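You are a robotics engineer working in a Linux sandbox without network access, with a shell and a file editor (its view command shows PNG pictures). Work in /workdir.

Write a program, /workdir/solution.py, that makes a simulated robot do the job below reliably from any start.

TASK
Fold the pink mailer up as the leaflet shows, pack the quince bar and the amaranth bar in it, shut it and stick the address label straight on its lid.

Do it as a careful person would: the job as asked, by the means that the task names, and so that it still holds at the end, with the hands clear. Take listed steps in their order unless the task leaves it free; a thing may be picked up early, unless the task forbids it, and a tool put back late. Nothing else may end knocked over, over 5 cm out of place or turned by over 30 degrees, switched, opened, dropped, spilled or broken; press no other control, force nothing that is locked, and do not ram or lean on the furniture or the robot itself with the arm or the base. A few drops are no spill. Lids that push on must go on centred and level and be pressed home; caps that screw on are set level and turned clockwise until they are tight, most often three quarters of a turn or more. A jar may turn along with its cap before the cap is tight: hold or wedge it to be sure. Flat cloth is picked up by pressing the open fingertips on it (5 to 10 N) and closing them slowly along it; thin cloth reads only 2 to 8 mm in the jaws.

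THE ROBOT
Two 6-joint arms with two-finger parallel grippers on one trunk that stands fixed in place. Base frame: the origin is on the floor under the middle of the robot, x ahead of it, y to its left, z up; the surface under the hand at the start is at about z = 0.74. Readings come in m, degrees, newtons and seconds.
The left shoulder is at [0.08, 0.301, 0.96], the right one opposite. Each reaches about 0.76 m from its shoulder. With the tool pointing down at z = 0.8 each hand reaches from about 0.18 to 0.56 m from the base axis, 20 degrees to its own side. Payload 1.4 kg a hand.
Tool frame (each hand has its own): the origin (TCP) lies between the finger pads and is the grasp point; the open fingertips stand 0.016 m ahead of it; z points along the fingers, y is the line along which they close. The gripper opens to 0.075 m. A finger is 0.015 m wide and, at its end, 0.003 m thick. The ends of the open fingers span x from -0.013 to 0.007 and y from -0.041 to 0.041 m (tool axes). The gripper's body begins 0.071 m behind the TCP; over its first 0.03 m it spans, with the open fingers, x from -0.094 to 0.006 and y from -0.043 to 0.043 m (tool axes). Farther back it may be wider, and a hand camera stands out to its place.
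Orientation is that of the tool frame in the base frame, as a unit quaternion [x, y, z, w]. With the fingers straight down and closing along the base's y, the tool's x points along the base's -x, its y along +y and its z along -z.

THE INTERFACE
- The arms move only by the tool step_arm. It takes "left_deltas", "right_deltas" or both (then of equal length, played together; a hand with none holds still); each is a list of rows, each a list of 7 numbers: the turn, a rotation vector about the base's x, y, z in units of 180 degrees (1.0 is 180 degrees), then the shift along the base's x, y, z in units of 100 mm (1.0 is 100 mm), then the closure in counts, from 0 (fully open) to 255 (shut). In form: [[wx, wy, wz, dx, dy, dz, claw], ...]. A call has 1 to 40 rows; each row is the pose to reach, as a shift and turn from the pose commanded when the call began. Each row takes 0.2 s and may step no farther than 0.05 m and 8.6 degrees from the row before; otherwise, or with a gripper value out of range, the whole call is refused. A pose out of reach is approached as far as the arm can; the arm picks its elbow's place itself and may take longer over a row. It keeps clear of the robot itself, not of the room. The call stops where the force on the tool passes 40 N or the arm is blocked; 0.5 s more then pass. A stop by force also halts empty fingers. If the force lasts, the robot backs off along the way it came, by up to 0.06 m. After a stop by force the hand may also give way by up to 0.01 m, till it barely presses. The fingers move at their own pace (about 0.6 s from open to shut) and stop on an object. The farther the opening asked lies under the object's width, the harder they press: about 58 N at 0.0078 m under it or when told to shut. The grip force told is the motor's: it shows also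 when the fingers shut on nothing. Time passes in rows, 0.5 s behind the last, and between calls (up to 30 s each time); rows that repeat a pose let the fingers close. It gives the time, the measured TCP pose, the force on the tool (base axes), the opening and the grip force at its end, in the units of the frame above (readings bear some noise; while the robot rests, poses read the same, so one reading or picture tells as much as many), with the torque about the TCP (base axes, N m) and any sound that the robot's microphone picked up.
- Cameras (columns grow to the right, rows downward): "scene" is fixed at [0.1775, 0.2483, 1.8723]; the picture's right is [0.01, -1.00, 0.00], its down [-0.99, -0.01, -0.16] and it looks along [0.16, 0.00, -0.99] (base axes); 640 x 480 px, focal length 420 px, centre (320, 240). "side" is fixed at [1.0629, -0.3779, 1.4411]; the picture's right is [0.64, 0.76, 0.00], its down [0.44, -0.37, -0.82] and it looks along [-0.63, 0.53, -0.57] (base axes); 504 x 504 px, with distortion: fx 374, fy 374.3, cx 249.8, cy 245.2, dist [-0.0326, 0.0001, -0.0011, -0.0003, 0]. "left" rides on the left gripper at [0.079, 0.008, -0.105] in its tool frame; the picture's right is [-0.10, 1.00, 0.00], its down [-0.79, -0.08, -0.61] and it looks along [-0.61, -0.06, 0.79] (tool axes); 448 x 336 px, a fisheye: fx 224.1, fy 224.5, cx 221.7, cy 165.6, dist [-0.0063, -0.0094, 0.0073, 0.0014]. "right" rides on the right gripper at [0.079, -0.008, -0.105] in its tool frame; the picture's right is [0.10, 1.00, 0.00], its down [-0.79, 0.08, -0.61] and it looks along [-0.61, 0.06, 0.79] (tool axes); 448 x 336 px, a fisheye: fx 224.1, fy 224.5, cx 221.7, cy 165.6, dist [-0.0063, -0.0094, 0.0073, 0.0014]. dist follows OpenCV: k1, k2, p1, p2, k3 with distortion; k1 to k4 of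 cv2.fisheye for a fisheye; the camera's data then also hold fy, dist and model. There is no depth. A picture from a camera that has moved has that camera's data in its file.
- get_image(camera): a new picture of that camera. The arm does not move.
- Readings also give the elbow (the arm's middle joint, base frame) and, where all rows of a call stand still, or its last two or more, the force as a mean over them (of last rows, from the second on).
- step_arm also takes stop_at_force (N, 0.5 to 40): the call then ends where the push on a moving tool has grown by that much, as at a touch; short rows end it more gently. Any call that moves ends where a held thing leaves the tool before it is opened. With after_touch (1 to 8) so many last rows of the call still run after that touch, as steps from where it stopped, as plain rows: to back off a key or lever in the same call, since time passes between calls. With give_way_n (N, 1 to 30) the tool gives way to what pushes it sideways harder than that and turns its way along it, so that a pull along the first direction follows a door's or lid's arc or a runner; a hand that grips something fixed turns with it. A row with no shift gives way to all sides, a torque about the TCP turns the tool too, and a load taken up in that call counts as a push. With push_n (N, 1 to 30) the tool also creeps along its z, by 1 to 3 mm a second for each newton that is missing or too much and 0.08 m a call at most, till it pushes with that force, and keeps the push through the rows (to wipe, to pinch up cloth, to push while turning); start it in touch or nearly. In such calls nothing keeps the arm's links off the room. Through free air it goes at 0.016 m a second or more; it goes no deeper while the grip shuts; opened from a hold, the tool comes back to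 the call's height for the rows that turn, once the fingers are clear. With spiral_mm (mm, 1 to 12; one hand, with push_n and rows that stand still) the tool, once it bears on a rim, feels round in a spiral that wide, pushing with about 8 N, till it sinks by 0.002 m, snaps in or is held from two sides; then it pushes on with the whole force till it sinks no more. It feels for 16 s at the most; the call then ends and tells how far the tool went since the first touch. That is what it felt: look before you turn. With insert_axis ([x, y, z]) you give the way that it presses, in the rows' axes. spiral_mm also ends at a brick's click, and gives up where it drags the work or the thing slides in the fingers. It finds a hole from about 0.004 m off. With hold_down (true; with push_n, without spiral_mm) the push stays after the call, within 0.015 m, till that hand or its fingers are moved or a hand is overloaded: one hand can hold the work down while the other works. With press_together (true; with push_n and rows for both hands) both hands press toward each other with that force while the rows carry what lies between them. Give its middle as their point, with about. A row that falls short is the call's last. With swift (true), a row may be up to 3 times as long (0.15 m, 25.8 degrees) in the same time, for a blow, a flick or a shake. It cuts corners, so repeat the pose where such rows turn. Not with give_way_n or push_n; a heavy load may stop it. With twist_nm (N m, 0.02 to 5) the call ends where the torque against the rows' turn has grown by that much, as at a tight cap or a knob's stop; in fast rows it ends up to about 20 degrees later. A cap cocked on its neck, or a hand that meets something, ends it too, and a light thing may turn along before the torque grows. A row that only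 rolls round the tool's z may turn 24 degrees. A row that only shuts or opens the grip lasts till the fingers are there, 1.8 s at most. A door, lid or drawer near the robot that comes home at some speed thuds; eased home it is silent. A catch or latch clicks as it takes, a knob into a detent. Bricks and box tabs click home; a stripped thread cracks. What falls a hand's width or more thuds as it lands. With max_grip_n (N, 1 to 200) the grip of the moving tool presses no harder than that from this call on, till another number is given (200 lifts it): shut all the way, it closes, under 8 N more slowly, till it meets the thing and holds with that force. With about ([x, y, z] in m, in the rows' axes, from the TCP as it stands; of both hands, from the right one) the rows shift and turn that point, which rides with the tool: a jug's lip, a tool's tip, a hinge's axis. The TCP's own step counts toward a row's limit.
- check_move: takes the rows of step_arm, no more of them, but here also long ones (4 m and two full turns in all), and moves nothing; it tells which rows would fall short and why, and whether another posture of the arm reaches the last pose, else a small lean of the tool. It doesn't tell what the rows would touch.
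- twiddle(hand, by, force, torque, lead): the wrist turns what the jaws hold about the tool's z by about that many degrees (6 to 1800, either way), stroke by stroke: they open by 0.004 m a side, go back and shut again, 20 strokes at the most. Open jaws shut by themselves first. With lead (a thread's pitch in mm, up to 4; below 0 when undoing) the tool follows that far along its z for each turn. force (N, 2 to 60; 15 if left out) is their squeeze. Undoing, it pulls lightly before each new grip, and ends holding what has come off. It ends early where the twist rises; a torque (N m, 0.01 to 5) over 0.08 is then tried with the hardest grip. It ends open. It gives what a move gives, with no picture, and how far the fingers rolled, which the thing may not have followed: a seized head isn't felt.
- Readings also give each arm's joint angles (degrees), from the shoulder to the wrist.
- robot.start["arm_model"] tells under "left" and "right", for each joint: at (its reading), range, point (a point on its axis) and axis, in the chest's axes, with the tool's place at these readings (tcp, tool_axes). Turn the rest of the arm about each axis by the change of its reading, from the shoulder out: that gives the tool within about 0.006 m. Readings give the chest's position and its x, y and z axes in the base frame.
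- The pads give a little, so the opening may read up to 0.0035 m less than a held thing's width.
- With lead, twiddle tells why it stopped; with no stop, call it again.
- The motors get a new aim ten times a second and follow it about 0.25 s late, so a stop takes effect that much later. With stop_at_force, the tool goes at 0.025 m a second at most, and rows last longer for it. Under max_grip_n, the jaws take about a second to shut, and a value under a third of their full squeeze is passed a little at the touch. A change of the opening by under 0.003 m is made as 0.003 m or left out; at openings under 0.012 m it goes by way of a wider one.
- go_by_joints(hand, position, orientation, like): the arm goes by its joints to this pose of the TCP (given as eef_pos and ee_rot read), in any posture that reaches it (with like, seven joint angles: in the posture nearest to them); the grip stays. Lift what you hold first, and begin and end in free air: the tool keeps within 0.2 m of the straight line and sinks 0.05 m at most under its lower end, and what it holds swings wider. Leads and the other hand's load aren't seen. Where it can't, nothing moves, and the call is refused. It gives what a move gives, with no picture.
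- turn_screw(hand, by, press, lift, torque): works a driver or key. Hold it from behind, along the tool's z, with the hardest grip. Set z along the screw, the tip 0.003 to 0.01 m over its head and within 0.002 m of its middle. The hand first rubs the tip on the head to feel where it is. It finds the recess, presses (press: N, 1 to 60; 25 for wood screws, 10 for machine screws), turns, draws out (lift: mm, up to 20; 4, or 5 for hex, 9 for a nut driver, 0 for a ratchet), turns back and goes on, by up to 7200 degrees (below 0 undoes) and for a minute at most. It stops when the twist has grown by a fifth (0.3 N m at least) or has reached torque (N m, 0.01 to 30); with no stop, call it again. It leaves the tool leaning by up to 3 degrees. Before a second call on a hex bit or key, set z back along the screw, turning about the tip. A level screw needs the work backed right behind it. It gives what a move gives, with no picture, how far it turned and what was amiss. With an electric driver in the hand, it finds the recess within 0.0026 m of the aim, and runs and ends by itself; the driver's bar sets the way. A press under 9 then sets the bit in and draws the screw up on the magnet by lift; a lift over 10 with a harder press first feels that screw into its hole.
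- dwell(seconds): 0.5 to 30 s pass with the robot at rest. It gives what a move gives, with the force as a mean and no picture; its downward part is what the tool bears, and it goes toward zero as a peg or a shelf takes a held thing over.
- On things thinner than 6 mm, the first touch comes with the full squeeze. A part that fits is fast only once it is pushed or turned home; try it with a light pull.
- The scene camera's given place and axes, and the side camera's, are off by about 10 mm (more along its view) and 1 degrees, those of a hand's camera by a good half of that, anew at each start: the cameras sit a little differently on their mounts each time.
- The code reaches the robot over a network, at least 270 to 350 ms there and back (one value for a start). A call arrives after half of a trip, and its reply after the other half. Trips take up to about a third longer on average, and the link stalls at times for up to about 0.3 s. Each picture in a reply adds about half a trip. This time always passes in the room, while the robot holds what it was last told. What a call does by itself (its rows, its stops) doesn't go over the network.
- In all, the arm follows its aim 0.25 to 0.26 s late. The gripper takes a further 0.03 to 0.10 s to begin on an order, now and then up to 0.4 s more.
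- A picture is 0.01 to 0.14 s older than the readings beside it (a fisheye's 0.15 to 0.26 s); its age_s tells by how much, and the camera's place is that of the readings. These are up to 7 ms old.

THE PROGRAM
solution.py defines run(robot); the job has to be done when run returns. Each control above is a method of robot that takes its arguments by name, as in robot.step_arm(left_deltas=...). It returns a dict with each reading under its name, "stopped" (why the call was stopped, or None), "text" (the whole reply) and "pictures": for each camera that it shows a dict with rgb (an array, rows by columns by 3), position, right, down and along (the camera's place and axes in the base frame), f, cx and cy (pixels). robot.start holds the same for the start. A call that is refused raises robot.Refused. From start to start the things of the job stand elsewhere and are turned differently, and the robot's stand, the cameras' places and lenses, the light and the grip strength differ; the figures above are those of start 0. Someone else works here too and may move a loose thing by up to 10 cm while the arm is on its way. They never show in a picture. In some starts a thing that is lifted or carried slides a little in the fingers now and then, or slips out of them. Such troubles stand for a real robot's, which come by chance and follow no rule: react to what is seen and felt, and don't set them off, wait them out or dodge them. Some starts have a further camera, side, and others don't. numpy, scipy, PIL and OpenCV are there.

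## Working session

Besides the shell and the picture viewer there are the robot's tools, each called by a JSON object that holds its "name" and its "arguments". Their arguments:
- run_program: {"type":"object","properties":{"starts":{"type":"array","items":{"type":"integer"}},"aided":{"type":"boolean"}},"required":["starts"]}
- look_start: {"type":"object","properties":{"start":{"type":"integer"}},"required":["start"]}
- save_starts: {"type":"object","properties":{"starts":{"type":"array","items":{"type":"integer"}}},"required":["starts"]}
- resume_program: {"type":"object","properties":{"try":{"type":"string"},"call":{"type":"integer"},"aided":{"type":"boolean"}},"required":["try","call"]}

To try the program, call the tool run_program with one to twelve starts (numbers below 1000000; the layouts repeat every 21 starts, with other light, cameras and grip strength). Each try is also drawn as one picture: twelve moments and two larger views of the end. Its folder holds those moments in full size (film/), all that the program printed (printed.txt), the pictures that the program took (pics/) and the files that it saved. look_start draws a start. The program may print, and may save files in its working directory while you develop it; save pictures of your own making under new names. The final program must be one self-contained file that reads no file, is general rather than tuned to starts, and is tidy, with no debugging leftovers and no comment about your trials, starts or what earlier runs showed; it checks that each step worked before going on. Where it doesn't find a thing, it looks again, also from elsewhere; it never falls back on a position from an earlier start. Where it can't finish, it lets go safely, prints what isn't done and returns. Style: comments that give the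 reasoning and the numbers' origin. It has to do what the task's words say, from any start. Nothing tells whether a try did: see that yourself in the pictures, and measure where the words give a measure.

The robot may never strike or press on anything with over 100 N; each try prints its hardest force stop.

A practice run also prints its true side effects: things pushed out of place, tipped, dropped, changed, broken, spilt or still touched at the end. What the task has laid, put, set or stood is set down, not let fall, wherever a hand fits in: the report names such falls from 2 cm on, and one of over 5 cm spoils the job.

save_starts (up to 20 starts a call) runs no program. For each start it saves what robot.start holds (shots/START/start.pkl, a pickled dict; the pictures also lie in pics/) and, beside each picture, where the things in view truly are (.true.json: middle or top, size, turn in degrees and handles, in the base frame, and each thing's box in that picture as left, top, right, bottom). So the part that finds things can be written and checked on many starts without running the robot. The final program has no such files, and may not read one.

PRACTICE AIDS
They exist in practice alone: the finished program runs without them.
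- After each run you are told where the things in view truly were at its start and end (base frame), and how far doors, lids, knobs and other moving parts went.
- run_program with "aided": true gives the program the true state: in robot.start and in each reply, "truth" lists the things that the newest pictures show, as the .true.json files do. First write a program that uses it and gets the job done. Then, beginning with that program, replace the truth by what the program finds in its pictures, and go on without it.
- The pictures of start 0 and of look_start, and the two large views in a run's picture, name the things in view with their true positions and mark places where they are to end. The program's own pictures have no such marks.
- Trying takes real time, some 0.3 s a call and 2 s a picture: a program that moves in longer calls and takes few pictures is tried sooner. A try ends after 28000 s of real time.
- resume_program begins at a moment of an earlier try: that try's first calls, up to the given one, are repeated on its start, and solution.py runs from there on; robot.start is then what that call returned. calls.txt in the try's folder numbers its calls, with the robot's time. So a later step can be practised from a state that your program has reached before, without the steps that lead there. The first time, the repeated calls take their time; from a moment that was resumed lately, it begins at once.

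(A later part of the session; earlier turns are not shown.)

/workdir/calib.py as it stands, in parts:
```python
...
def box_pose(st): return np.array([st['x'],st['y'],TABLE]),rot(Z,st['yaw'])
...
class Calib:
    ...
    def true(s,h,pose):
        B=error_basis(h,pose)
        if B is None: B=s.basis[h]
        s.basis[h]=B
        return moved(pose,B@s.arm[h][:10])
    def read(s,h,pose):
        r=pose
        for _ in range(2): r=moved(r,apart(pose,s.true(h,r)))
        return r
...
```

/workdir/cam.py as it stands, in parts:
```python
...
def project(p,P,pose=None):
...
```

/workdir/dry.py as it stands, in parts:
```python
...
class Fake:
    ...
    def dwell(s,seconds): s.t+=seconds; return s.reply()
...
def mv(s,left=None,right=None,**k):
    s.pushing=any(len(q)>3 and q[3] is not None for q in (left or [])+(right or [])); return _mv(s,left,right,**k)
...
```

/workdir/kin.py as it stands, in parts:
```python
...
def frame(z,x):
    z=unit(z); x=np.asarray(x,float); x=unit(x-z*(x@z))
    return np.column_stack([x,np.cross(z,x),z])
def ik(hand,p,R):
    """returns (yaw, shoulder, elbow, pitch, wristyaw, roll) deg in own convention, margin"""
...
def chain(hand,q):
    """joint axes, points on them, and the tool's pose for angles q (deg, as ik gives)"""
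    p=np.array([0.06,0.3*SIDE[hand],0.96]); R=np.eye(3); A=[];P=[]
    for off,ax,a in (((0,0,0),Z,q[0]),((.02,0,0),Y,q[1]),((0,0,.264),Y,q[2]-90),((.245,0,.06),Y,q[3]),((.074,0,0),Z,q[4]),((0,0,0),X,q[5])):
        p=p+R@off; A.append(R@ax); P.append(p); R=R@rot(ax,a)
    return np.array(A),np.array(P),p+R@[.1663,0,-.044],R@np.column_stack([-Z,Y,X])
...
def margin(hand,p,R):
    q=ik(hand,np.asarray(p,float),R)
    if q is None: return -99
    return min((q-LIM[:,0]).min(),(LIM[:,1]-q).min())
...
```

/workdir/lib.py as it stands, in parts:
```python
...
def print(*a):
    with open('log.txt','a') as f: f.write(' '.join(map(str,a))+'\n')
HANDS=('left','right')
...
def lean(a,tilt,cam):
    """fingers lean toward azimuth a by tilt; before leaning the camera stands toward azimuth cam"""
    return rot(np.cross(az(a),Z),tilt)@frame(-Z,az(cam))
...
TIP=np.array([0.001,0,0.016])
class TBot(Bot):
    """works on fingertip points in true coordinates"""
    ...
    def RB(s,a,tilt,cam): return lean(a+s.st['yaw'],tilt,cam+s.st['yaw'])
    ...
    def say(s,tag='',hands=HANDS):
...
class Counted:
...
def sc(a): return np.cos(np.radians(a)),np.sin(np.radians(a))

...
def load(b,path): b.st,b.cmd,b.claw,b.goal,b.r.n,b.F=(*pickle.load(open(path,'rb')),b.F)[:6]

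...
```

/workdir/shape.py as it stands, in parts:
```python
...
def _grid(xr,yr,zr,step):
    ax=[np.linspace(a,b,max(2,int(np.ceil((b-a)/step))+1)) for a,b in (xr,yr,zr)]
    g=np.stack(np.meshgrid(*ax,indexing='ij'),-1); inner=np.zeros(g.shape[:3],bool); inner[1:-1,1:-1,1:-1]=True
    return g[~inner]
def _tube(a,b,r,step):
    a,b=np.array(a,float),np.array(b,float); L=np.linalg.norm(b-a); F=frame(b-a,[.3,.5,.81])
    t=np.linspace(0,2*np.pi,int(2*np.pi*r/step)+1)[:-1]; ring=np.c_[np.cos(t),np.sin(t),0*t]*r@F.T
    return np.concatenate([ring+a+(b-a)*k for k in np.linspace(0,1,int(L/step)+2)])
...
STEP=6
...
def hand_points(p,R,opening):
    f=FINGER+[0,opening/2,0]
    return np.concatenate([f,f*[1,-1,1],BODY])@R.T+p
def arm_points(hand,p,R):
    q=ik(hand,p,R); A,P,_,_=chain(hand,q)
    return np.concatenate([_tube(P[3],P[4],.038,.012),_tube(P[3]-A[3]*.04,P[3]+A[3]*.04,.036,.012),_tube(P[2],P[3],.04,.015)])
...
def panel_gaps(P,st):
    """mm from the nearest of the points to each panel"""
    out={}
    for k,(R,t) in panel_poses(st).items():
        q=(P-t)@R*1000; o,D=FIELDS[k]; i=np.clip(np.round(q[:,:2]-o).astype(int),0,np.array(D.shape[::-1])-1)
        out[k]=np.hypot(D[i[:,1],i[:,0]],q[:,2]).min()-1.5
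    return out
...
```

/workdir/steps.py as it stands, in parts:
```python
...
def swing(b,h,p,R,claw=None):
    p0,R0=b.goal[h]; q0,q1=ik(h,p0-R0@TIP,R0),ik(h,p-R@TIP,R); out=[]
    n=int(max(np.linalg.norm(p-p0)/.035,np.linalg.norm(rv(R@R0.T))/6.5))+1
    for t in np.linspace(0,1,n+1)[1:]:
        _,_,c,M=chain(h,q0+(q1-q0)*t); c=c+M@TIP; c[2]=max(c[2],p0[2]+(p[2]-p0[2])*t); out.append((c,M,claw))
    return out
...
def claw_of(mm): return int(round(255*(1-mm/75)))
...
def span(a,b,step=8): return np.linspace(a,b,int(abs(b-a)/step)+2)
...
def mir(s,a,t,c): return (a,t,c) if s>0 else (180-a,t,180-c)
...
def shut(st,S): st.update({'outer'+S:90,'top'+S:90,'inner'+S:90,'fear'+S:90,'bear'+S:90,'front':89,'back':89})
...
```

```bash
cd /workdir; cat kin.py cam.py model.py calib.py shape.py dry.py mont.py; ls runs/043_start2 runs/043_start2/film
```

```text
import numpy as np
from scipy.spatial.transform import Rotation as Rot
SIDE={'left':1.0,'right':-1.0}
def unit(v):
    v=np.asarray(v,float); return v/np.linalg.norm(v)
def rot(axis,deg):
    return Rot.from_rotvec(unit(axis)*np.radians(deg)).as_matrix()
X,Y,Z=np.eye(3)
def frame(z,x):
    z=unit(z); x=np.asarray(x,float); x=unit(x-z*(x@z))
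    return np.column_stack([x,np.cross(z,x),z])
def ik(hand,p,R):
    """returns (yaw, shoulder, elbow, pitch, wristyaw, roll) deg in own convention, margin"""
    base=np.array([0.06,0.3*SIDE[hand],0.96])
    W=p-0.1663*R[:,2]-0.044*R[:,0]-base
    a=np.arctan2(W[1],W[0]); e=np.array([np.cos(a),np.sin(a),0]); n=np.cross(Z,e)
    z=R[:,2]
    q5=np.arcsin(np.clip(z@n,-1,1))
    ph=np.arctan2(-z[2],z@e)     # pitch below horizontal
    if ph<-np.pi/2: ph+=2*np.pi
    d=np.cos(ph)*e-np.sin(ph)*Z
    P=W-0.074*d-0.02*e
    r,h=P@e,P[2]
    L1,L2=0.264,np.hypot(0.245,0.06)
    D=np.hypot(r,h)
    c=(L1**2+L2**2-D*D)/(2*L1*L2)
    if abs(c)>1: return None
    inner=np.arccos(c)
    b=np.arccos((L1**2+D*D-L2**2)/(2*L1*D))
    q2=np.pi/2-(np.arctan2(h,r)+b)
    f=q2-np.pi/2+(np.pi-inner)+np.arctan2(0.06,0.245)  # forearm axis pitch
    q3=f-q2+np.pi/2
    q4=ph-f
    x0=np.cross(n,d)
    y0=np.cross(z,x0)
    q6=np.arctan2(R[:,0]@y0,R[:,0]@x0)
    return np.degrees([a,q2,q3,q4,q5,q6])
def chain(hand,q):
    """joint axes, points on them, and the tool's pose for angles q (deg, as ik gives)"""
    p=np.array([0.06,0.3*SIDE[hand],0.96]); R=np.eye(3); A=[];P=[]
    for off,ax,a in (((0,0,0),Z,q[0]),((.02,0,0),Y,q[1]),((0,0,.264),Y,q[2]-90),((.245,0,.06),Y,q[3]),((.074,0,0),Z,q[4]),((0,0,0),X,q[5])):
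        p=p+R@off; A.append(R@ax); P.append(p); R=R@rot(ax,a)
    return np.array(A),np.array(P),p+R@[.1663,0,-.044],R@np.column_stack([-Z,Y,X])
LIM=np.array([[-140,140],[-88,118],[2,175],[-88,88],[-88,88],[-118,118]])
def margin(hand,p,R):
    q=ik(hand,np.asarray(p,float),R)
    if q is None: return -99
    return min((q-LIM[:,0]).min(),(LIM[:,1]-q).min())
if __name__=='__main__':
    import pickle
    for i in (0,5):
        d=pickle.load(open(f'shots/{i}/start.pkl','rb'))
        for h in SIDE:
            print(d[h+'_joint angles'],ik(h,np.array(d[h+'_eef_pos']),Rot.from_quat(d[h+'_ee_rot']).as_matrix()).round(1))
    # reach map left hand, tool down, tilt outward t
    for t in (0,20,40):
      print('tilt',t)
      for x in np.arange(0.7,0.14,-0.05):
        row=[]
        for y in np.arange(0.5,-0.31,-0.05):
            e=unit([x-0.06,y-0.3,0]); z=-Z*np.cos(np.radians(t))+e*np.sin(np.radians(t))
            row.append('%4d'%margin('left',[x,y,0.76],frame(z,-e)))
        print('%.2f'%x,''.join(row))
      print('    ',''.join('%4d'%round(y*100) for y in np.arange(0.5,-0.31,-0.05)))
import numpy as np, cv2
def cam_pose(p):
    R=np.column_stack([p['right'],p['down'],p['along']]); u,_,vt=np.linalg.svd(R)
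    return np.array(p['position'],float),u@vt
def project(p,P,pose=None):
    t,R=pose or cam_pose(p); q=(np.asarray(P)-t)@R
    fx=p['f'];fy=p.get('fy',fx)
    if p.get('model')=='fisheye':
        r=np.hypot(q[...,0],q[...,1])+1e-12; th=np.arctan2(r,q[...,2]); k=p['dist'];t2=np.minimum(th,1.4)**2
        s=th*(1+t2*(k[0]+t2*(k[1]+t2*(k[2]+t2*k[3]))))/r
        return np.stack([fx*q[...,0]*s+p['cx'],fy*q[...,1]*s+p['cy']],-1)
    x=q[...,0]/q[...,2];y=q[...,1]/q[...,2]
    if 'dist' in p:
        k1,k2,p1,p2,k3=p['dist'];r2=x*x+y*y;s=1+r2*(k1+r2*(k2+r2*k3))
        x,y=x*s+2*p1*x*y+p2*(r2+2*x*x),y*s+p1*(r2+2*y*y)+2*p2*x*y
    return np.stack([fx*x+p['cx'],fy*y+p['cy']],-1)
def rectify(p,o,ex,ey,xr,yr,res,pose=None):
    xs=np.arange(xr[0],xr[1],res);ys=np.arange(yr[1],yr[0],-res)
    P=o+xs[None,:,None]*ex+ys[:,None,None]*ey
    uv=project(p,P,pose).astype(np.float32)
    return cv2.remap(p['rgb'],uv[...,0],uv[...,1],cv2.INTER_CUBIC)
import numpy as np, cv2
from kin import *
from cam import *
TABLE=0.74; CARD=0.003
def _mirror(pts): return [(-x,y) for x,y in pts]
def _sym(pts): return pts+_mirror(pts)[::-1]
EAR=[(85,54),(128,54.5),(131.8,58),(131.8,101.5),(106,115.5),(85,117)]
WING=[(77,120.5),(88,121.5),(98,125),(115,138),(127,151),(136,162),(136,190),(77,211.5)]
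# name: parent, hinge point (mm), hinge axis, outline (mm)
PANELS={'base':(None,(0,51.5),-X,_sym([(88.3,-51.5),(88.3,51.5)])),
 'front':('base',(0,-51.5),-X,_sym([(0,-107.7),(5.5,-109.2),(9.5,-113.2),(11,-118.7),(85,-118.7),(85,-51.5)])[:-1]),
 'back':('base',(0,51.5),X,_sym([(85,51.5),(85,119.4)])),
 'lid':('back',(0,119.4),X,_sym([(77,119.4),(77,218.9)])),
 'tuck':('lid',(0,218.9),X,_sym([(73,218.9),(73,260),(70.3,270),(63,277.3),(53,280)]))}
for _n,_s in (('L',-1),('R',1)):
    _m=lambda pts:[(_s*x,y) for x,y in pts]
    PANELS['outer'+_n]=('base',(_s*88.3,0),-_s*Y,_m([(88.3,-53),(156.4,-53),(156.4,53),(88.3,53)]))
    PANELS['top'+_n]=('outer'+_n,(_s*156.4,0),-_s*Y,_m([(156.4,-48),(163,-48),(163,48),(156.4,48)]))
    PANELS['inner'+_n]=('top'+_n,(_s*163,0),-_s*Y,_m([(163,-48),(228.2,-46),(228.2,46),(163,48)]))
    PANELS['fear'+_n]=('front',(_s*85,0),-_s*Y,_m([(x,-y) for x,y in EAR]))
    PANELS['bear'+_n]=('back',(_s*85,0),-_s*Y,_m(EAR))
    PANELS['wing'+_n]=('lid',(_s*77,0),-_s*Y,_m(WING))
def _samples(poly,step=6):
    poly=np.array(poly,float)
    if np.sum(poly[:,0]*np.roll(poly[:,1],-1)-poly[:,1]*np.roll(poly[:,0],-1))<0: poly=poly[::-1]
    P,T=[],[]
    for a,b in zip(poly,np.roll(poly,-1,0)):
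        L=np.linalg.norm(b-a); n=max(1,int(round(L/step)))
        for k in range(n): P.append(a+(b-a)*(k+.5)/n); T.append((b-a)/L)
    return np.c_[np.array(P)/1000,np.zeros(len(P))],np.c_[T,np.zeros(len(T))]
SAMPLES={k:_samples(v[3]) for k,v in PANELS.items()}
def panel_poses(st):
    out={}
    for k,(par,h,ax,_) in PANELS.items():
        R,t=out[par] if par else (rot(Z,st['yaw']),np.array([st['x'],st['y'],TABLE+CARD/2+st.get('z',0)]))
        a=st.get(k,0); h=np.array([*h,0])/1000
        r=rot(ax,a) if a else np.eye(3)
        out[k]=(R@r,t+R@(h-r@h))
    return out
def draw_mask(pic,pose,st,sc=2):
    h,w=pic['rgb'].shape[:2]; m=np.zeros((h*sc,w*sc),np.uint8)
    for k,(R,t) in panel_poses(st).items():
        for dz in (-CARD/2,CARD/2):
            poly=np.array(PANELS[k][3],float)/1000
            d=np.concatenate([np.linspace(a,b,max(1,int(np.linalg.norm(b-a)/.012)),endpoint=False) for a,b in zip(poly,np.roll(poly,-1,0))])
            uv=project(pic,np.c_[d,np.full(len(d),dz)]@R.T+t,pose)
            cv2.fillPoly(m,[np.round((np.clip(uv,-2000,2000)*sc+(sc-1)/2)*8).astype(np.int32)],1,shift=3)
    return m
def classify(pic):
    if 'pink' not in pic:
        f=cv2.GaussianBlur(pic['rgb'].astype(np.float32),(0,0),0.7); s=f.sum(2)+30
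        r,g,b=f[...,0],f[...,1],f[...,2]
        pic['f32']=f
        pic['pink']=((r-g)/s>0.045)&((b-g)/s>-0.025)&(s>190)
        pic['open']=(((g-r)/s>0.03)&((g-b)/s>0.015))|(((r-g)/s>0.1)&((b-g)/s<-0.03))
    return pic
def silhouette(pic,pose,st):
    """model points on the outline as seen: panel names, local points, image normals"""
    m=draw_mask(pic,pose,st); h,w=pic['rgb'].shape[:2]; names,loc,nor,uvs=[],[],[],[]
    for k,(R,t) in panel_poses(st).items():
        P,T=SAMPLES[k]
        pr=lambda Q:project(pic,Q@R.T+t,pose)
        u=pr(P); tn=pr(P+T*1e-3)-u; tn/=np.linalg.norm(tn,axis=1,keepdims=True)+1e-9
        n=np.c_[tn[:,1],-tn[:,0]]
        n*=np.sign(((pr(P+np.cross(T,Z)*1e-3)-u)*n).sum(1))[:,None]
        P=P+np.sign(((pr(P+Z*1e-3)-u)*n).sum(1))[:,None]*Z*CARD/2
        u=pr(P); ok=(u[:,0]>3)&(u[:,0]<w-4)&(u[:,1]>3)&(u[:,1]<h-4)
        for d in (1.5,4):
            o=np.round((u+n*d)*2+.5).astype(int)
            ok&=m[np.clip(o[:,1],0,2*h-1),np.clip(o[:,0],0,2*w-1)]==0
        names+=[k]*ok.sum(); loc.append(P[ok]); nor.append(n[ok]); uvs.append(u[ok])
    return np.array(names),np.concatenate(loc),np.concatenate(nor),np.concatenate(uvs)
def find_edges(pic,u,n,reach):
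    """signed distance along n to nearest pink->open change; nan where none"""
    classify(pic)
    if len(u)==0: return np.zeros(0)
    ts=np.arange(-reach-5,reach+5.01,0.5); q=(u[:,None]+ts[None,:,None]*n[:,None]).astype(np.float32)
    get=lambda im,i=cv2.INTER_NEAREST:cv2.remap(im,q[...,0],q[...,1],i)
    pk=get(pic['pink'].astype(np.uint8))>0; op=get(pic['open'].astype(np.uint8))>0; col=get(pic['f32'],cv2.INTER_LINEAR)
    i=np.arange(10,len(ts)-10)
    c=pk[:,i]&~pk[:,i+1]&pk[:,i-4]&(op[:,i+4]|op[:,i+6])&~pk[:,i+5]
    cost=np.where(c,np.abs(ts[i]),1e9); j=i[cost.argmin(1)]; found=cost.min(1)<1e8
    w=col[np.arange(len(u))[:,None],j[:,None]+np.arange(-6,7)]
    a,b=w[:,0],w[:,-1]; d=a-b
    al=np.clip(((w-b[:,None])*d[:,None]).sum(2)/((d*d).sum(1)[:,None]+1e-6),0,1)
    return np.where(found,ts[j]-3+0.5*(al.sum(1)-0.5),np.nan)
def world_points(st,names,loc):
    P=np.empty_like(loc)
    for k,(R,t) in panel_poses(st).items():
        i=names==k
        if i.any(): P[i]=loc[i]@R.T+t
    return P
def overlay(pic,pose,st,sc=2):
    im=cv2.resize(pic['rgb'][...,::-1],None,fx=sc,fy=sc,interpolation=cv2.INTER_CUBIC)
    for k,(R,t) in panel_poses(st).items():
        for u in project(pic,SAMPLES[k][0]@R.T+t,pose):
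            cv2.circle(im,tuple(np.round(np.clip(u,-999,2000)*sc+(sc-1)/2).astype(int).tolist()),1,(255,255,0),-1)
    return im
def fingertips(pics,guess):
    """pixel of each open finger's end, from pictures of one hand camera"""
    g=np.max([p['rgb'].max(2) for p in pics],0).astype(np.float32); out=[]
    for u0,v0 in guess:
        x0,y0=int(u0)-22,int(v0)-22; s=4
        w=cv2.resize(g[y0:y0+60,x0:x0+45],None,fx=s,fy=s,interpolation=cv2.INTER_LINEAR)
        lo,hi=np.percentile(w,4),np.median(w[:30*s])
        n,lab,stt,_=cv2.connectedComponentsWithStats((w<(lo+hi)/2).astype(np.uint8))
        k=1+np.argmax(stt[1:,4]); top=stt[k,1]; xs=np.nonzero(lab[top+2*s]==k)[0]
        out.append([x0+(xs.mean()+.5)/s-.5,y0+top/s-.5])
    return np.array(out)
import numpy as np
from model import *
TIPS=np.array([[0.007,-0.039,0.016],[0.007,0.039,0.016]])
def moved(pose,v): return pose[0]+v[:3]/1000, Rot.from_rotvec(np.radians(v[3:6])).as_matrix()@pose[1]
def apart(a,b): return np.r_[(a[0]-b[0])*1000,np.degrees(Rot.from_matrix(a[1]@b[1].T).as_rotvec())]
def compose(a,b): return a[0]+a[1]@b[0],a[1]@b[1]
def inverse(a): return -a[1].T@a[0],a[1].T
def box_pose(st): return np.array([st['x'],st['y'],TABLE]),rot(Z,st['yaw'])
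def weight_torques(A,P,R):
    m=[(1.47,(P[1]+P[2])/2,1),(0.98,(P[2]+P[3])/2,2),(0.47,(P[3]+P[4])/2,3),(0.4,P[4]+0.02*R[:,2],4),(0.7,P[4]+0.085*R[:,2],5)]
    return np.array([sum(A[j]@np.cross(c-P[j],-9.81*w*Z) for w,c,k in m if k>=j) for j in range(6)])
def error_basis(hand,pose):
    q=ik(hand,*pose)
    if q is None: return None
    A,P,p,R=chain(hand,q); J=np.vstack([np.cross(A,p-P).T*17.453,A.T])
    return np.hstack([J,(J*weight_torques(A,P,R))[:,1:5]])
ARM0=np.r_[np.zeros(6),0,0.3,0.2,0.2,np.zeros(6)]
ARMSD=np.r_[1,1.5,2,2,2,2.5,0.05,0.08,0.3,0.3,5,5,5,.6,.6,.6]
def gauss_newton(f,x,scale,rounds=4,eps=1e-3):
    """robust least squares; residuals beyond scale count less and less"""
    x=np.array(x,float)
    for _ in range(rounds):
        r=f(x); J=np.column_stack([(f(x+eps*e)-r)/eps for e in np.eye(len(x))]); dx=np.zeros(len(x))
        for k in range(4):
            w=1/np.sqrt(1+((r+J@dx)/scale)**2); H=J.T@(J*w[:,None]); dx=-np.linalg.solve(H,J.T@(w*r))
        x=x+dx
    return x,r+J@dx,H
def fit_camera(pic,pose0,st,reaches=(25,25,18,12,8,5,3,3)):
    v=np.zeros(6); sd=np.array([15,15,15,4,4,4.])
    for reach in reaches:
        nm,loc,n,u=silhouette(pic,moved(pose0,v),st); d=find_edges(pic,u,n,reach); ok=~np.isnan(d)
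        if ok.sum()<20: return None
        P=world_points(st,nm,loc)[ok]; tg=u[ok]+n[ok]*d[ok,None]
        f=lambda v:np.r_[((project(pic,P,moved(pose0,v))-tg)*n[ok]).sum(1),v/sd*reach/6]
        v,r,H=gauss_newton(f,v,reach/6,2)
    return moved(pose0,v),np.linalg.inv(H),np.median(abs(r[:-6])),ok.sum()
class Calib:
    def __init__(s):
        s.arm={h:ARM0.copy() for h in SIDE}; s.scene=np.zeros(6); s.views=[]; s.tips={}; s.basis={}
    def true(s,h,pose):
        B=error_basis(h,pose)
        if B is None: B=s.basis[h]
        s.basis[h]=B
        return moved(pose,B@s.arm[h][:10])
    def read(s,h,pose):
        r=pose
        for _ in range(2): r=moved(r,apart(pose,s.true(h,r)))
        return r
    def camera(s,cam,pic,tool=None):
        if cam=='scene': return moved(cam_pose(pic),s.scene)
        return compose(s.true(cam,tool),moved(compose(inverse(tool),cam_pose(pic)),s.arm[cam][10:]))
    def add(s,cam,pic,tool,st,**kw):
        r=fit_camera(pic,s.camera(cam,pic,tool),st,**kw)
        if r is None: return None
        pose,C,res,n=r
        C=C*0.8**2+np.diag([.5,.5,.5,.1,.1,.1])**2*(cam!='scene')
        s.views.append(dict(cam=cam,pic=pic,rel=compose(inverse(box_pose(st)),pose),W=np.linalg.cholesky(np.linalg.inv(C)).T,tool=tool,
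            B=None if tool is None else error_basis(cam,tool),mount=cam_pose(pic) if tool is None else compose(inverse(tool),cam_pose(pic))))
        return res,n
    def solve(s,st):
        for h in SIDE:
            v=[w for w in s.views if w['cam']==h]
            if len(v)>=3: s.tips[h]=(v[0],fingertips([w['pic'] for w in v],project(v[0]['pic'],TIPS,v[0]['mount'])))
        def f(x):
            arm={'left':x[9:25],'right':x[25:41]}; B=box_pose(dict(x=x[0]/1000,y=x[1]/1000,yaw=x[2])); r=[]
            for w in s.views:
                if w['cam']=='scene': c=moved(w['mount'],x[3:9])
                else: a=arm[w['cam']]; c=compose(moved(w['tool'],w['B']@a[:10]),moved(w['mount'],a[10:]))
                r.append(w['W']@apart(c,compose(B,w['rel'])))
            for h,(w,u) in s.tips.items(): r.append((project(w['pic'],TIPS,moved(w['mount'],arm[h][10:]))-u).ravel()/1.0)
            return np.concatenate(r+[x[3:9]/[12,12,18,1,1,1],(x[9:25]-ARM0)/ARMSD,(x[25:]-ARM0)/ARMSD])
        x=np.r_[st['x']*1000,st['y']*1000,st['yaw'],s.scene,s.arm['left'],s.arm['right']]
        x,o,_=gauss_newton(f,x,2.5,3)
        s.scene=x[3:9]; s.arm={'left':x[9:25],'right':x[25:41]}; st.update(x=x[0]/1000,y=x[1]/1000,yaw=x[2])
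        return o
import numpy as np
from kin import *
def _grid(xr,yr,zr,step):
    ax=[np.linspace(a,b,max(2,int(np.ceil((b-a)/step))+1)) for a,b in (xr,yr,zr)]
    g=np.stack(np.meshgrid(*ax,indexing='ij'),-1); inner=np.zeros(g.shape[:3],bool); inner[1:-1,1:-1,1:-1]=True
    return g[~inner]
def _tube(a,b,r,step):
    a,b=np.array(a,float),np.array(b,float); L=np.linalg.norm(b-a); F=frame(b-a,[.3,.5,.81])
    t=np.linspace(0,2*np.pi,int(2*np.pi*r/step)+1)[:-1]; ring=np.c_[np.cos(t),np.sin(t),0*t]*r@F.T
    return np.concatenate([ring+a+(b-a)*k for k in np.linspace(0,1,int(L/step)+2)])
def _finger(step):
    P=[]
    for d in np.linspace(0,87,int(87/step)+1):
        for x in np.linspace(-5-0.8*d,7,int((12+.8*d)/step)+2): P+=[(x,0,16-d),(x,3+.25*d,16-d)]
    return np.array(P)/1000
STEP=6
FINGER=_finger(STEP)
BODY=np.concatenate([_grid((-94,6),(-43,43),(-101,-71),STEP*1.5),_tube((-44,0,-101),(-44,0,-200),35,STEP*1.5),_grid((62,104),(-26,26),(-135,-95),STEP*1.5),_grid((0,62),(-12,12),(-135,-105),STEP*1.5)])/1000
def hand_points(p,R,opening):
    f=FINGER+[0,opening/2,0]
    return np.concatenate([f,f*[1,-1,1],BODY])@R.T+p
def arm_points(hand,p,R):
    q=ik(hand,p,R); A,P,_,_=chain(hand,q)
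    return np.concatenate([_tube(P[3],P[4],.038,.012),_tube(P[3]-A[3]*.04,P[3]+A[3]*.04,.036,.012),_tube(P[2],P[3],.04,.015)])
from scipy.spatial import cKDTree
from model import PANELS,panel_poses,TABLE,CARD
import cv2
def _field(poly):
    poly=np.array(poly,float); o=poly.min(0)-100; size=(poly.max(0)-o+100).astype(int)
    m=np.ones(size[::-1],np.uint8); cv2.fillPoly(m,[np.round(poly-o).astype(np.int32)],0)
    return o,cv2.distanceTransform(m,cv2.DIST_L2,5)
FIELDS={k:_field(v[3]) for k,v in PANELS.items()}
def panel_gaps(P,st):
    """mm from the nearest of the points to each panel"""
    out={}
    for k,(R,t) in panel_poses(st).items():
        q=(P-t)@R*1000; o,D=FIELDS[k]; i=np.clip(np.round(q[:,:2]-o).astype(int),0,np.array(D.shape[::-1])-1)
        out[k]=np.hypot(D[i[:,1],i[:,0]],q[:,2]).min()-1.5
    return out
def gap(A,B): return cKDTree(A).query(B)[0].min()*1000
"""offline run of solution.py with an ideal robot: reports joint margins and hand gaps"""
import sys,os,builtins; sys.path.insert(0,'/workdir'); os.chdir('/workdir/tmp')
import lib; from steps import *
class Fake:
    class Refused(Exception): pass
    def __init__(s):
        s.pose={h:(PARK[h][0]-PARK[h][1]@TIP,PARK[h][1]) for h in HANDS}; s.claw={h:0 for h in HANDS}; s.start=s.reply(); s.t=0
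    def reply(s):
        d=dict(stopped=None,text='',time=0,heard='click')
        for h in HANDS: d.update({h+'_eef_pos':s.pose[h][0],h+'_ee_rot':Rot.from_matrix(s.pose[h][1]).as_quat(),h+'_width':max(.009,.075*(1-s.claw[h]/255)),h+'_gripper_force':0,h+'_wrist_force':O,h+'_torque':O})
        return d
    def dwell(s,seconds): s.t+=seconds; return s.reply()
    def step_arm(s,**kw):
        p0=dict(s.b.cmd); rows={h:kw[h+'_deltas'] for h in HANDS if h+'_deltas' in kw}; n=len(list(rows.values())[0]); worst=999; s.t+=n*.2+.9
        s.pose=dict(p0); s.claw=dict(s.b.claw); low={}
        for k in range(n):
            for h,r in rows.items():
                r=np.array(r[k]); s.pose[h]=(p0[h][0]+r[3:6]/10,Rot.from_rotvec(r[:3]*np.pi).as_matrix()@p0[h][1]); s.claw[h]=r[6]
            if k%2==0 or k==n-1:
                T={h:s.b.C.true(h,s.pose[h]) for h in HANDS}
                if any(ik(h,*T[h]) is None for h in HANDS): continue
                C=[np.concatenate([hand_points(*T[h],.075*(1-s.claw[h]/255))[::3],arm_points(h,*T[h])[::3]]) for h in HANDS]
                g=gap(*C)
                for h,c in zip(HANDS,C):
                    if h in rows and ((c[:,0]<.172)&(c[:,2]<.925)).any(): low[h+' slab']=(round(c[c[:,2]<.925,0].min(),3),k,n)
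                for h,c in zip(HANDS,C):
                    if h in rows and not np.any(s.b.F[h]) and not getattr(s.b,'pushing',False):
                        G=panel_gaps(c,s.b.st); m=min(G,key=G.get)
                        if G[m]<low.get(h,(4,))[0] and c[:,2].min()>TABLE+.012: low[h]=(round(G[m]),m,k,n)
                if g<worst: worst,at=g,k
        if worst<32: lib.print(f'  hands {worst:.0f} mm at row {at}/{n}')
        if low: lib.print('  near',low)
        return s.reply()
fake=Fake()
_init=lib.TBot.__init__
def init(s,*a,**k): _init(s,*a,**k); fake.b=s
lib.TBot.__init__=init; _mv=lib.TBot.mv
def mv(s,left=None,right=None,**k):
    s.pushing=any(len(q)>3 and q[3] is not None for q in (left or [])+(right or [])); return _mv(s,left,right,**k)
lib.TBot.mv=mv
lib.TBot.pic=lambda s,*a,**k:None; lib.TBot.say=lambda s,tag='',*a:lib.print('-',tag)
import steps; steps.relook=lambda *a,**k:None; steps.save=lambda *a:None; steps.felt=lambda *a:136; steps.DRY=True
open('log.txt','w').close()
steps.tri=lambda *a:None
import solution; solution.run(fake)
builtins.print(open('log.txt').read().replace('\n- ',' | '),'time',round(fake.t))
import sys,cv2,numpy as np
# usage: mont.py out cols scale files...
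out,cols,sc=sys.argv[1],int(sys.argv[2]),float(sys.argv[3])
ims=[]
for f in sys.argv[4:]:
    crop=None
    if '@' in f: f,crop=f.split('@'); crop=list(map(int,crop.split(',')))
    im=cv2.imread(f)
    if crop: im=im[crop[1]:crop[3],crop[0]:crop[2]]
    H=int(336*sc); im=cv2.resize(im,(int(im.shape[1]*H/im.shape[0]),H),interpolation=cv2.INTER_CUBIC)
    cv2.putText(im,f.split('/')[-1][:-4],(3,14),0,0.5,(0,255,255),1); ims.append(im)
rows=[np.hstack(ims[k:k+cols]) for k in range(0,len(ims),cols)]
W=max(r.shape[1] for r in rows)
cv2.imwrite(out,np.vstack([np.pad(r,((0,0),(0,W-r.shape[1]),(0,0))) for r in rows]))
runs/043_start2:
100.state
101.state
102.state
104.state
105.state
106.state
107.state
108.state
113.state
120.state
123.state
124.state
125.state
127.state
128.state
129.state
130.state
131.state
136.state
141.state
145.state
146.state
147.state
151.state
152.state
153.state
73.state
75.state
77.state
79.state
81.state
84.state
86.state
88.state
90.state
92.state
94.state
96.state
97.state
S2.pkl
S2.png
calls.txt
data.pkl
film
film.png
log.txt
pics
printed.txt
solution.py

runs/043_start2/film:
00_182s.png
01_206s.png
02_206s.png
03_232s.png
04_258s.png
05_274s.png
06_309s.png
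07_326s.png
08_366s.png
09_395s.png
10_418s.png
11_442s.png
```

View /workdir/runs/043_start2/film.png

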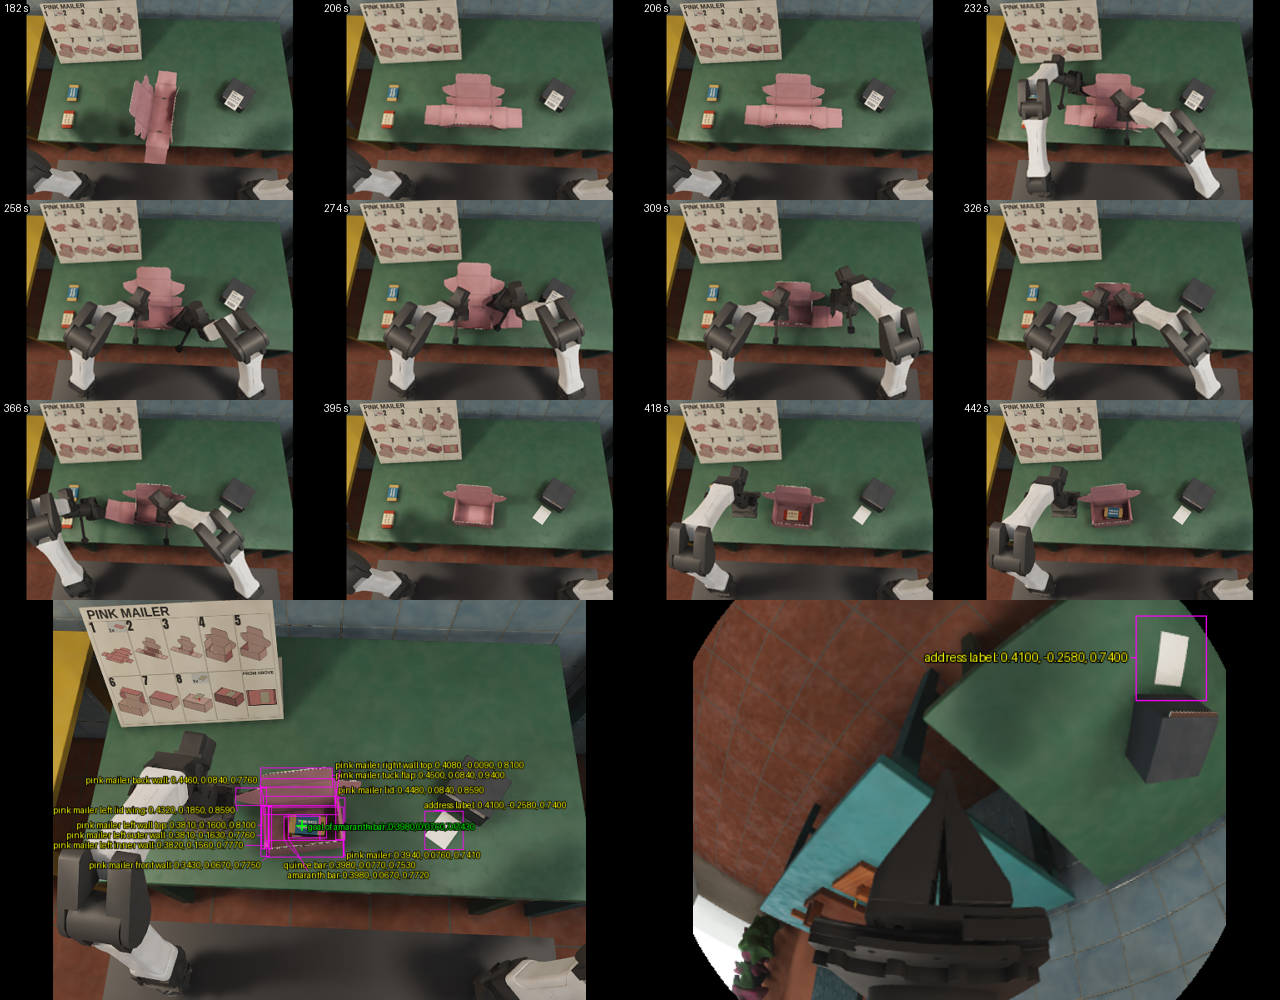

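```bash
cd /workdir; cat > tmp/ov.py <<'E'
import sys; sys.path.insert(0,'/workdir')
import pickle,cv2,numpy as np
from shape import *; from cam import *
ims=[]
for i in range(21):
    d=pickle.load(open(f'/workdir/shots/{i}/start.pkl','rb'))
    if i not in (0,): continue
    for c in ('scene','side'):
        if c not in d['pictures']: continue
        pic=d['pictures'][c]; im=cv2.resize(pic['rgb'][...,::-1],None,fx=3,fy=3,interpolation=cv2.INTER_CUBIC); im=np.clip(im*1.6,0,255).astype(np.uint8)
        for h in ('right',):
            p=np.array(d[h+'_eef_pos']);R=Rot.from_quat(d[h+'_ee_rot']).as_matrix()
            A,P,_,_=chain(h,ik(h,p,R))
            for q in list(P[2:5])+[p,P[4]+A[4]*.04,P[4]+A[4]*.08]:
                u=project(pic,q)*3; cv2.circle(im,tuple(u.astype(int).tolist()),4,(0,0,255),-1)
            for q in np.concatenate([arm_points(h,p,R)[::2],hand_points(p,R,.075)[::5]]):
                u=project(pic,q)*3; cv2.circle(im,tuple(u.astype(int).tolist()),0,(255,255,0),-1)
            u=(project(pic,P[4])*3).astype(int); x0=max(0,u[0]-250);y0=max(0,u[1]-250); ims.append(im[y0:y0+520,x0:x0+500])
cv2.imwrite('/workdir/tmp/a.png',np.hstack([np.pad(i,((0,520-i.shape[0]),(0,0),(0,0))) for i in ims]))
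E
python tmp/ov.py; grep -n -A14 "S2" runs/043_start2/log.txt | cut -c1-260
```

```text
49:#141 S2 
50-grip 0.0457 17.8
51-  note: ['the left forearm leant on something, up to 18 N: ']
52-#145 over l 9,-1,29 e9,4,0 box off 0,1 yaw 0 tilt 9
53-#146 down l 3,-6,11 
54-[-0.8  0.   5.7]
55-#147 out l -210,-36,130 box off -3,-5 yaw 0 tilt 0
56-[('quince bar', array([-5., -3., 13.]), -93.0, 0), ('amaranth bar', array([-406.,   77.,    9.]), -180.0, 0)]
57-grip 0.0455 15.8
58-  note: ['the left forearm leant on something, up to 11 N: ']
59-#151 over l 10,10,57 e10,15,8 box off -4,-3 yaw -1 tilt 5
60-  note: ['the left forearm leant on something, up to 14 N: ']
61-#152 down l 7,4,32 e7,9,3 lid=-12 box off -14,-9 yaw 4 tilt 0
62-[-1.8  1.5  5.9]
63-#153 out l -211,-35,129 lid=-1 box off -12,2 yaw 12 tilt 0
```

View /workdir/tmp/a.png

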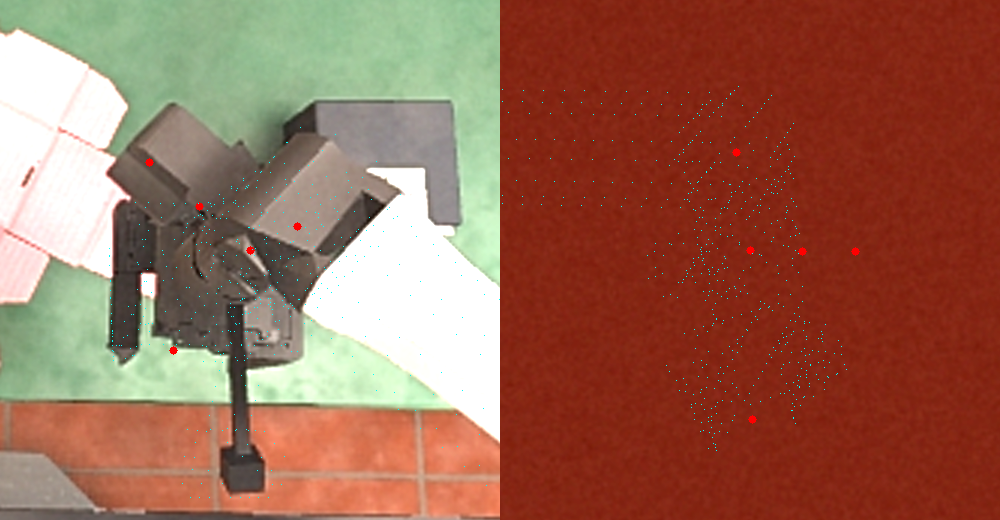

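```bash
cd /workdir; python - <<'E'
import re
s=open('shape.py').read()
s=s.replace("_tube(P[2],P[3],.04,.015)])","_tube(P[2],P[3],.04,.015),P[4]+_grid((-.031,.031),(-.031,.031),(0,.102),.012)@frame(A[4],A[3]).T,_tube(P[3],P[3]-A[3]*.065,.036,.012)])")
s=s.replace("_tube((-44,0,-101)","_grid((-85,-3),(-62,62),(-122,-101),STEP*1.5),_tube((-44,0,-101)")
open('shape.py','w').write(s)
E
cat > tmp/t.py <<'E'
import sys; sys.path.insert(0,'/workdir')
from steps import *
import builtins
st=dict(x=.385,y=.07,yaw=-90,front=88,back=88); shut(st,'L'); shut(st,'R'); st['lid']=5
B=lambda x,y,z:box_pose(st)[0]+box_pose(st)[1]@np.array([x,y,z])/1000
for a in (0,10,20):
  for t in (25,32,40):
    R=lean(a-90,t,90); out=[]
    for p in (B(0,0,9),B(0,0,30),B(0,-10,85),B(-60,-20,100)):
        p=p-R@TIP; c=np.concatenate([hand_points(p,R,.052),arm_points('left',p,R)]); G=panel_gaps(c,st); G.pop('base'); m=sorted(G,key=G.get)
        out.append(f"{m[0]} {G[m[0]]:.0f} tuck {G['tuck']:.0f} m{margin('left',p,R):.0f}")
    builtins.print(a,t,out)
E
python tmp/t.py
```

```text
0 25 ['lid -1 tuck -1 m61', 'lid -1 tuck -1 m61', 'tuck -1 tuck -1 m54', 'tuck -0 tuck -0 m50']
0 32 ['lid -1 tuck -1 m60', 'lid -1 tuck -1 m60', 'tuck -1 tuck -1 m59', 'tuck 7 tuck 7 m51']
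0 40 ['lid -1 tuck -1 m52', 'lid -1 tuck -1 m52', 'tuck -1 tuck -1 m52', 'tuck 10 tuck 10 m48']
10 25 ['tuck -1 tuck -1 m60', 'tuck -1 tuck -1 m61', 'tuck -1 tuck -1 m59', 'tuck 9 tuck 9 m55']
10 32 ['tuck -1 tuck -1 m54', 'tuck -1 tuck -1 m55', 'tuck 1 tuck 1 m57', 'tuck 16 tuck 16 m51']
10 40 ['tuck -1 tuck -1 m48', 'lid -1 tuck -1 m49', 'tuck 5 tuck 5 m50', 'tuck 23 tuck 23 m46']
20 25 ['tuck -1 tuck -1 m56', 'tuck -1 tuck -1 m57', 'tuck 8 tuck 8 m59', 'tuck 19 tuck 19 m52']
20 32 ['front -1 tuck -1 m49', 'tuck -1 tuck -1 m50', 'tuck 13 tuck 13 m52', 'front 22 tuck 27 m46']
20 40 ['front -1 tuck -1 m42', 'tuck -1 tuck -1 m43', 'front 16 tuck 18 m44', 'front 20 tuck 35 m39']
```

```bash
cd /workdir; python - <<'E'
import json
for t in json.load(open('shots/2/pics/000_scene.true.json')) if __import__('os').path.exists('shots/2/pics/000_scene.true.json') else []:
    pass
E
ls shots/2 shots/2/pics; python -c "
import json,glob
d=json.load(open(glob.glob('shots/2/**/*scene*.true.json',recursive=True)[0]))
d=d if isinstance(d,list) else d.get('things',d)
for t in d:
    if any(k in t['name'] for k in ('wing','tuck','label','inside',' lid')): print({k:v for k,v in t.items() if k!='box'})
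"
```

```text
shots/2:
pics
start.pkl

shots/2/pics:
000_left.json
000_left.png
000_left.true.json
000_right.json
000_right.png
000_right.true.json
000_scene.json
000_scene.png
000_scene.true.json
000_side.json
000_side.png
000_side.true.json
{'name': 'pink mailer inside', 'top': [0.378, -0.018, 0.743], 'size': [0.132, 0.076], 'yaw': -68.0}
{'name': 'address label', 'centre': [0.458, -0.297, 0.815], 'size': [0.056, 0.08, 0.0], 'yaw': -123.0, 'tilt': 0, 'foot_top_z': [0.815, 0.816]}
```

```bash
cd /workdir; cat >> steps.py <<'E'
def clamp(b,s,**other):
    """pinch side wall s from above"""
    h=HANDS[s>0]; R=b.RB(90,30,270); p=b.B(s*85,-26,52)
    b.mv(**{h:swing(b,h,b.B(s*100,-60,125),R,claw_of(40))+[(p-R[:,2]*0.04,)]},**other,v=0.2)
    b.mv(**{h:[(p,),(None,None,255),(None,None,None,-Z*5)]},v=0.08); b.say('clamp'); print(b.last[h+'_width'])
def unclamp(b,s):
    h=HANDS[s>0]; p,R=b.goal[h]
    b.mv(**{h:[(None,None,None,O),(None,None,claw_of(40)),(None,),(p-R[:,2]*0.04,),(b.B(s*100,-60,125),)]},v=0.12)
def wing(b,s):
    h=HANDS[s>0]; B=lambda x,y,z:b.B(s*x,y,z); R=b.RB(*mir(s,180,68,0))
    def wp(a,rear=56,r=42,z=120):
        c,n=sc(a); x,y=77+r*c+2*n,53-r*n+3*c+1.5; w=max(rear-y,0)
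        return (B(x,y+w/2,z),R,claw_of(w))
    b.mv(**{h:swing(b,h,B(185,20,135),R,255)+[(B(175,72,125),),(B(119,72,120),)]},v=0.15)
    for part in (span(0,60,10),span(70,110,10),span(118,150,8)):
        b.mv(**{h:[wp(a) for a in part]},v=0.04); b.say('wing',[h])
    b.last=b.r.dwell(seconds=7); print(b.last[h+'_width'])
    b.mv(**{h:[wp(a) for a in span(150,70,12)]+[(B(185,20,135),)]},v=0.08); b.say('off',[h]); b.st['wing'+'LR'[s>0]]=88
E
cat > solution.py <<'E'
import sys; sys.path.insert(0,'/workdir')
from steps import *
def run(robot):
    b=TBot(Counted(robot),'/workdir/cal_2.pkl'); B=b.B
    load(b,'/workdir/runs/043_start2/153.state'); b.st.update(x=.394,y=.076,yaw=-81)
    clamp(b,-1); wing(b,1); unclamp(b,-1); b.mv(left=[(B(-200,-40,140),)],right=[(B(200,-40,140),)],v=0.15); clamp(b,1); wing(b,-1); unclamp(b,1); b.say('W')
E
python dry.py
```

```text
  near {'left slab': (np.float64(0.169), 17, 18)} | clamp
0.009
  near {'right': (1, 'wingR', 8, 9)} | wing
  near {'right': (1, 'wingR', 5, 6)} | wing
  near {'right': (0, 'lid', 4, 6)} | wing
0.025
  near {'right': (-1, 'wingR', 8, 14)} | off
  near {'left slab': (np.float64(0.164), 9, 10)} | clamp
0.009
  low margin left 1 row 21/26 [ 20.  28. 109.  68. -65. 117.]
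  near {'left': (1, 'wingL', 8, 9)} | wing
  near {'left': (1, 'wingL', 5, 6)} | wing
  near {'left': (0, 'tuck', 4, 6)} | wing
0.025
  low margin left 1 row 13/14 [ 20.  28. 109.  68. -65. 117.]
  near {'left': (-1, 'wingL', 8, 14)} | off | W
 time 71
```

```bash
cd /workdir; sed -i 's/mir(s,180,68,0)/mir(s,180,60,0)/; s/b.B(s\*100,-60,125)/b.B(s*100,-50,130)/g' steps.py; python dry.py | grep -E "margin|slab|hands"
```

```text
  near {'left slab': (np.float64(0.169), 17, 18)} | clamp
```

{"name": "resume_program", "arguments": {"try": "043_start2", "call": 153, "aided": true}}

```text
start 2: the program ran to its end; ended at 514 s after 19 calls; force stops 0; side effects: none; picture: runs/044_start2/film.png
truly, at the start (base frame, m): pink mailer middle [0.375, -0.019, 0.741], turned -68.0 degrees; quince bar middle [0.354, 0.323, 0.75], turned 17.0 degrees; pink mailer inside top [0.378, -0.018, 0.743], turned -68.0 degrees; amaranth bar middle [0.543, 0.259, 0.749], turned -116.0 degrees; address label middle [0.458, -0.297, 0.815], turned -123.0 degrees; pink mailer front wall middle [0.296, -0.051, 0.741], turned to 0.0 degrees (shut 90.0, open 0.0); pink mailer right front ear middle [0.337, -0.15, 0.741], turned to -0.0 degrees (shut 90.0, open 0.0); pink mailer left inner wall middle [0.301, 0.163, 0.741], turned to -0.0 degrees (shut 90.0, open 0.0); pink mailer left wall top middle [0.315, 0.129, 0.741], turned to -0.0 degrees (shut 90.0, open 0.0); pink mailer right outer wall middle [0.421, -0.133, 0.741], turned to -0.0 degrees (shut 90.0, open 0.0); pink mailer left outer wall middle [0.329, 0.094, 0.741], turned to -0.0 degrees (shut 90.0, open 0.0); pink mailer right wall top middle [0.435, -0.167, 0.741], turned to -0.0 degrees (shut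 90.0, open 0.0); pink mailer left back ear middle [0.412, 0.112, 0.741], turned to 0.0 degrees (shut 90.0, open 0.0); pink mailer left front ear middle [0.256, 0.049, 0.741], turned to -0.0 degrees (shut 90.0, open 0.0); pink mailer right inner wall middle [0.448, -0.201, 0.741], turned to -0.0 degrees (shut 90.0, open 0.0); pink mailer right back ear middle [0.493, -0.088, 0.741], turned to 0.0 degrees (shut 90.0, open 0.0)
truly, at the end (base frame, m): pink mailer middle [0.394, 0.072, 0.741], turned -81.0 degrees; quince bar middle [0.398, 0.074, 0.753], turned -81.0 degrees; pink mailer inside top [0.398, 0.072, 0.743], turned -81.0 degrees; amaranth bar middle [0.398, 0.063, 0.772], turned 88.0 degrees; address label middle [0.41, -0.258, 0.74], turned -126.0 degrees; pink mailer right lid wing middle [0.434, -0.001, 0.86], turned to 88.3 degrees (shut 90.0, open 0.0); pink mailer right wall top middle [0.407, -0.013, 0.81], turned to 84.1 degrees (shut 90.0, open 0.0); pink mailer right front ear middle [0.379, -0.017, 0.774], turned to 89.5 degrees (shut 90.0, open 0.0); pink mailer right inner wall middle [0.407, -0.009, 0.777], turned to 95.2 degrees (shut 90.0, open 0.0); pink mailer right outer wall middle [0.408, -0.016, 0.776], turned to 89.6 degrees (shut 90.0, open 0.0); pink mailer left lid wing middle [0.41, 0.152, 0.86], turned to 89.6 degrees (shut 90.0, open 0.0); pink mailer left wall top middle [0.381, 0.156, 0.81], turned to 82.4 degrees (shut 90.0, open 0.0); pink mailer front wall middle [0.343, 0.064, 0.775], turned to 89.5 degrees (shut 90.0, open 0.0); pink mailer lid middle [0.447, 0.08, 0.859], turned to -1.4 degrees (shut 90.0, open 0.0); pink mailer left outer wall middle [0.38, 0.159, 0.776], turned to 89.6 degrees (shut 90.0, open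 0.0); pink mailer tuck flap middle [0.448, 0.08, 0.94], turned to 2.3 degrees (shut 90.0, open 0.0)
truly, parts that move: pink mailer front wall turns from 90 (shut) to 0 (open) degrees: 0 at the start, 0 to 92.7 on the way, 89.5 at the end; pink mailer right front ear turns from 90 (shut) to 0 (open) degrees: -0 at the start, -13.2 to 148 on the way, 89.5 at the end; pink mailer left inner wall turns from 90 (shut) to 0 (open) degrees: -0 at the start, -0.1 to 109.5 on the way, 96.9 at the end; pink mailer left wall top turns from 90 (shut) to 0 (open) degrees: -0 at the start, -0 to 99.1 on the way, 82.4 at the end; pink mailer right outer wall turns from 90 (shut) to 0 (open) degrees: -0 at the start, -0 to 90.4 on the way, 89.6 at the end; pink mailer left outer wall turns from 90 (shut) to 0 (open) degrees: -0 at the start, -0 to 90.3 on the way, 89.6 at the end; pink mailer right wall top turns from 90 (shut) to 0 (open) degrees: -0 at the start, -0 to 98.1 on the way, 84.1 at the end; pink mailer left back ear turns from 90 (shut) to 0 (open) degrees: 0 at the start, -12.9 to 162.1 on the way, 89.5 at the end
```

```bash
cd /workdir; cat $(ls -d runs/* | tail -1)/log.txt
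```

```text
#155 clamp l -85,-27,52 Lwall top=83 Lfear=90 Linner=98 Louter=90 Lbear=90 front=89 back=89 Rinner=95 Rwall top=84 
0.0086
#157 wing r 107,43,115 e7,5,-5 Rwing=33 Rbear=90 Router=90 
#158 wing r 71,32,117 e6,-3,-3 Rwing=109 
#159 wing r 47,39,118 e5,-4,-2 Rwing=150 
0.0247
#161 off r 189,19,133 Rwing=88 
#165 clamp l -199,-40,139 r 88,-30,48 Rfear=90 box off 5,-1 yaw 0 tilt 0
0.0086
#167 wing l -103,42,117 e-3,5,-3 Lwing=41 
#168 wing l -65,33,118 Lwing=112 
#169 wing l -43,40,119 Lwing=151 
0.0247
#171 off l -184,20,135 Lwing=90 
#172 W l -184,20,135 r 104,-53,127 
```

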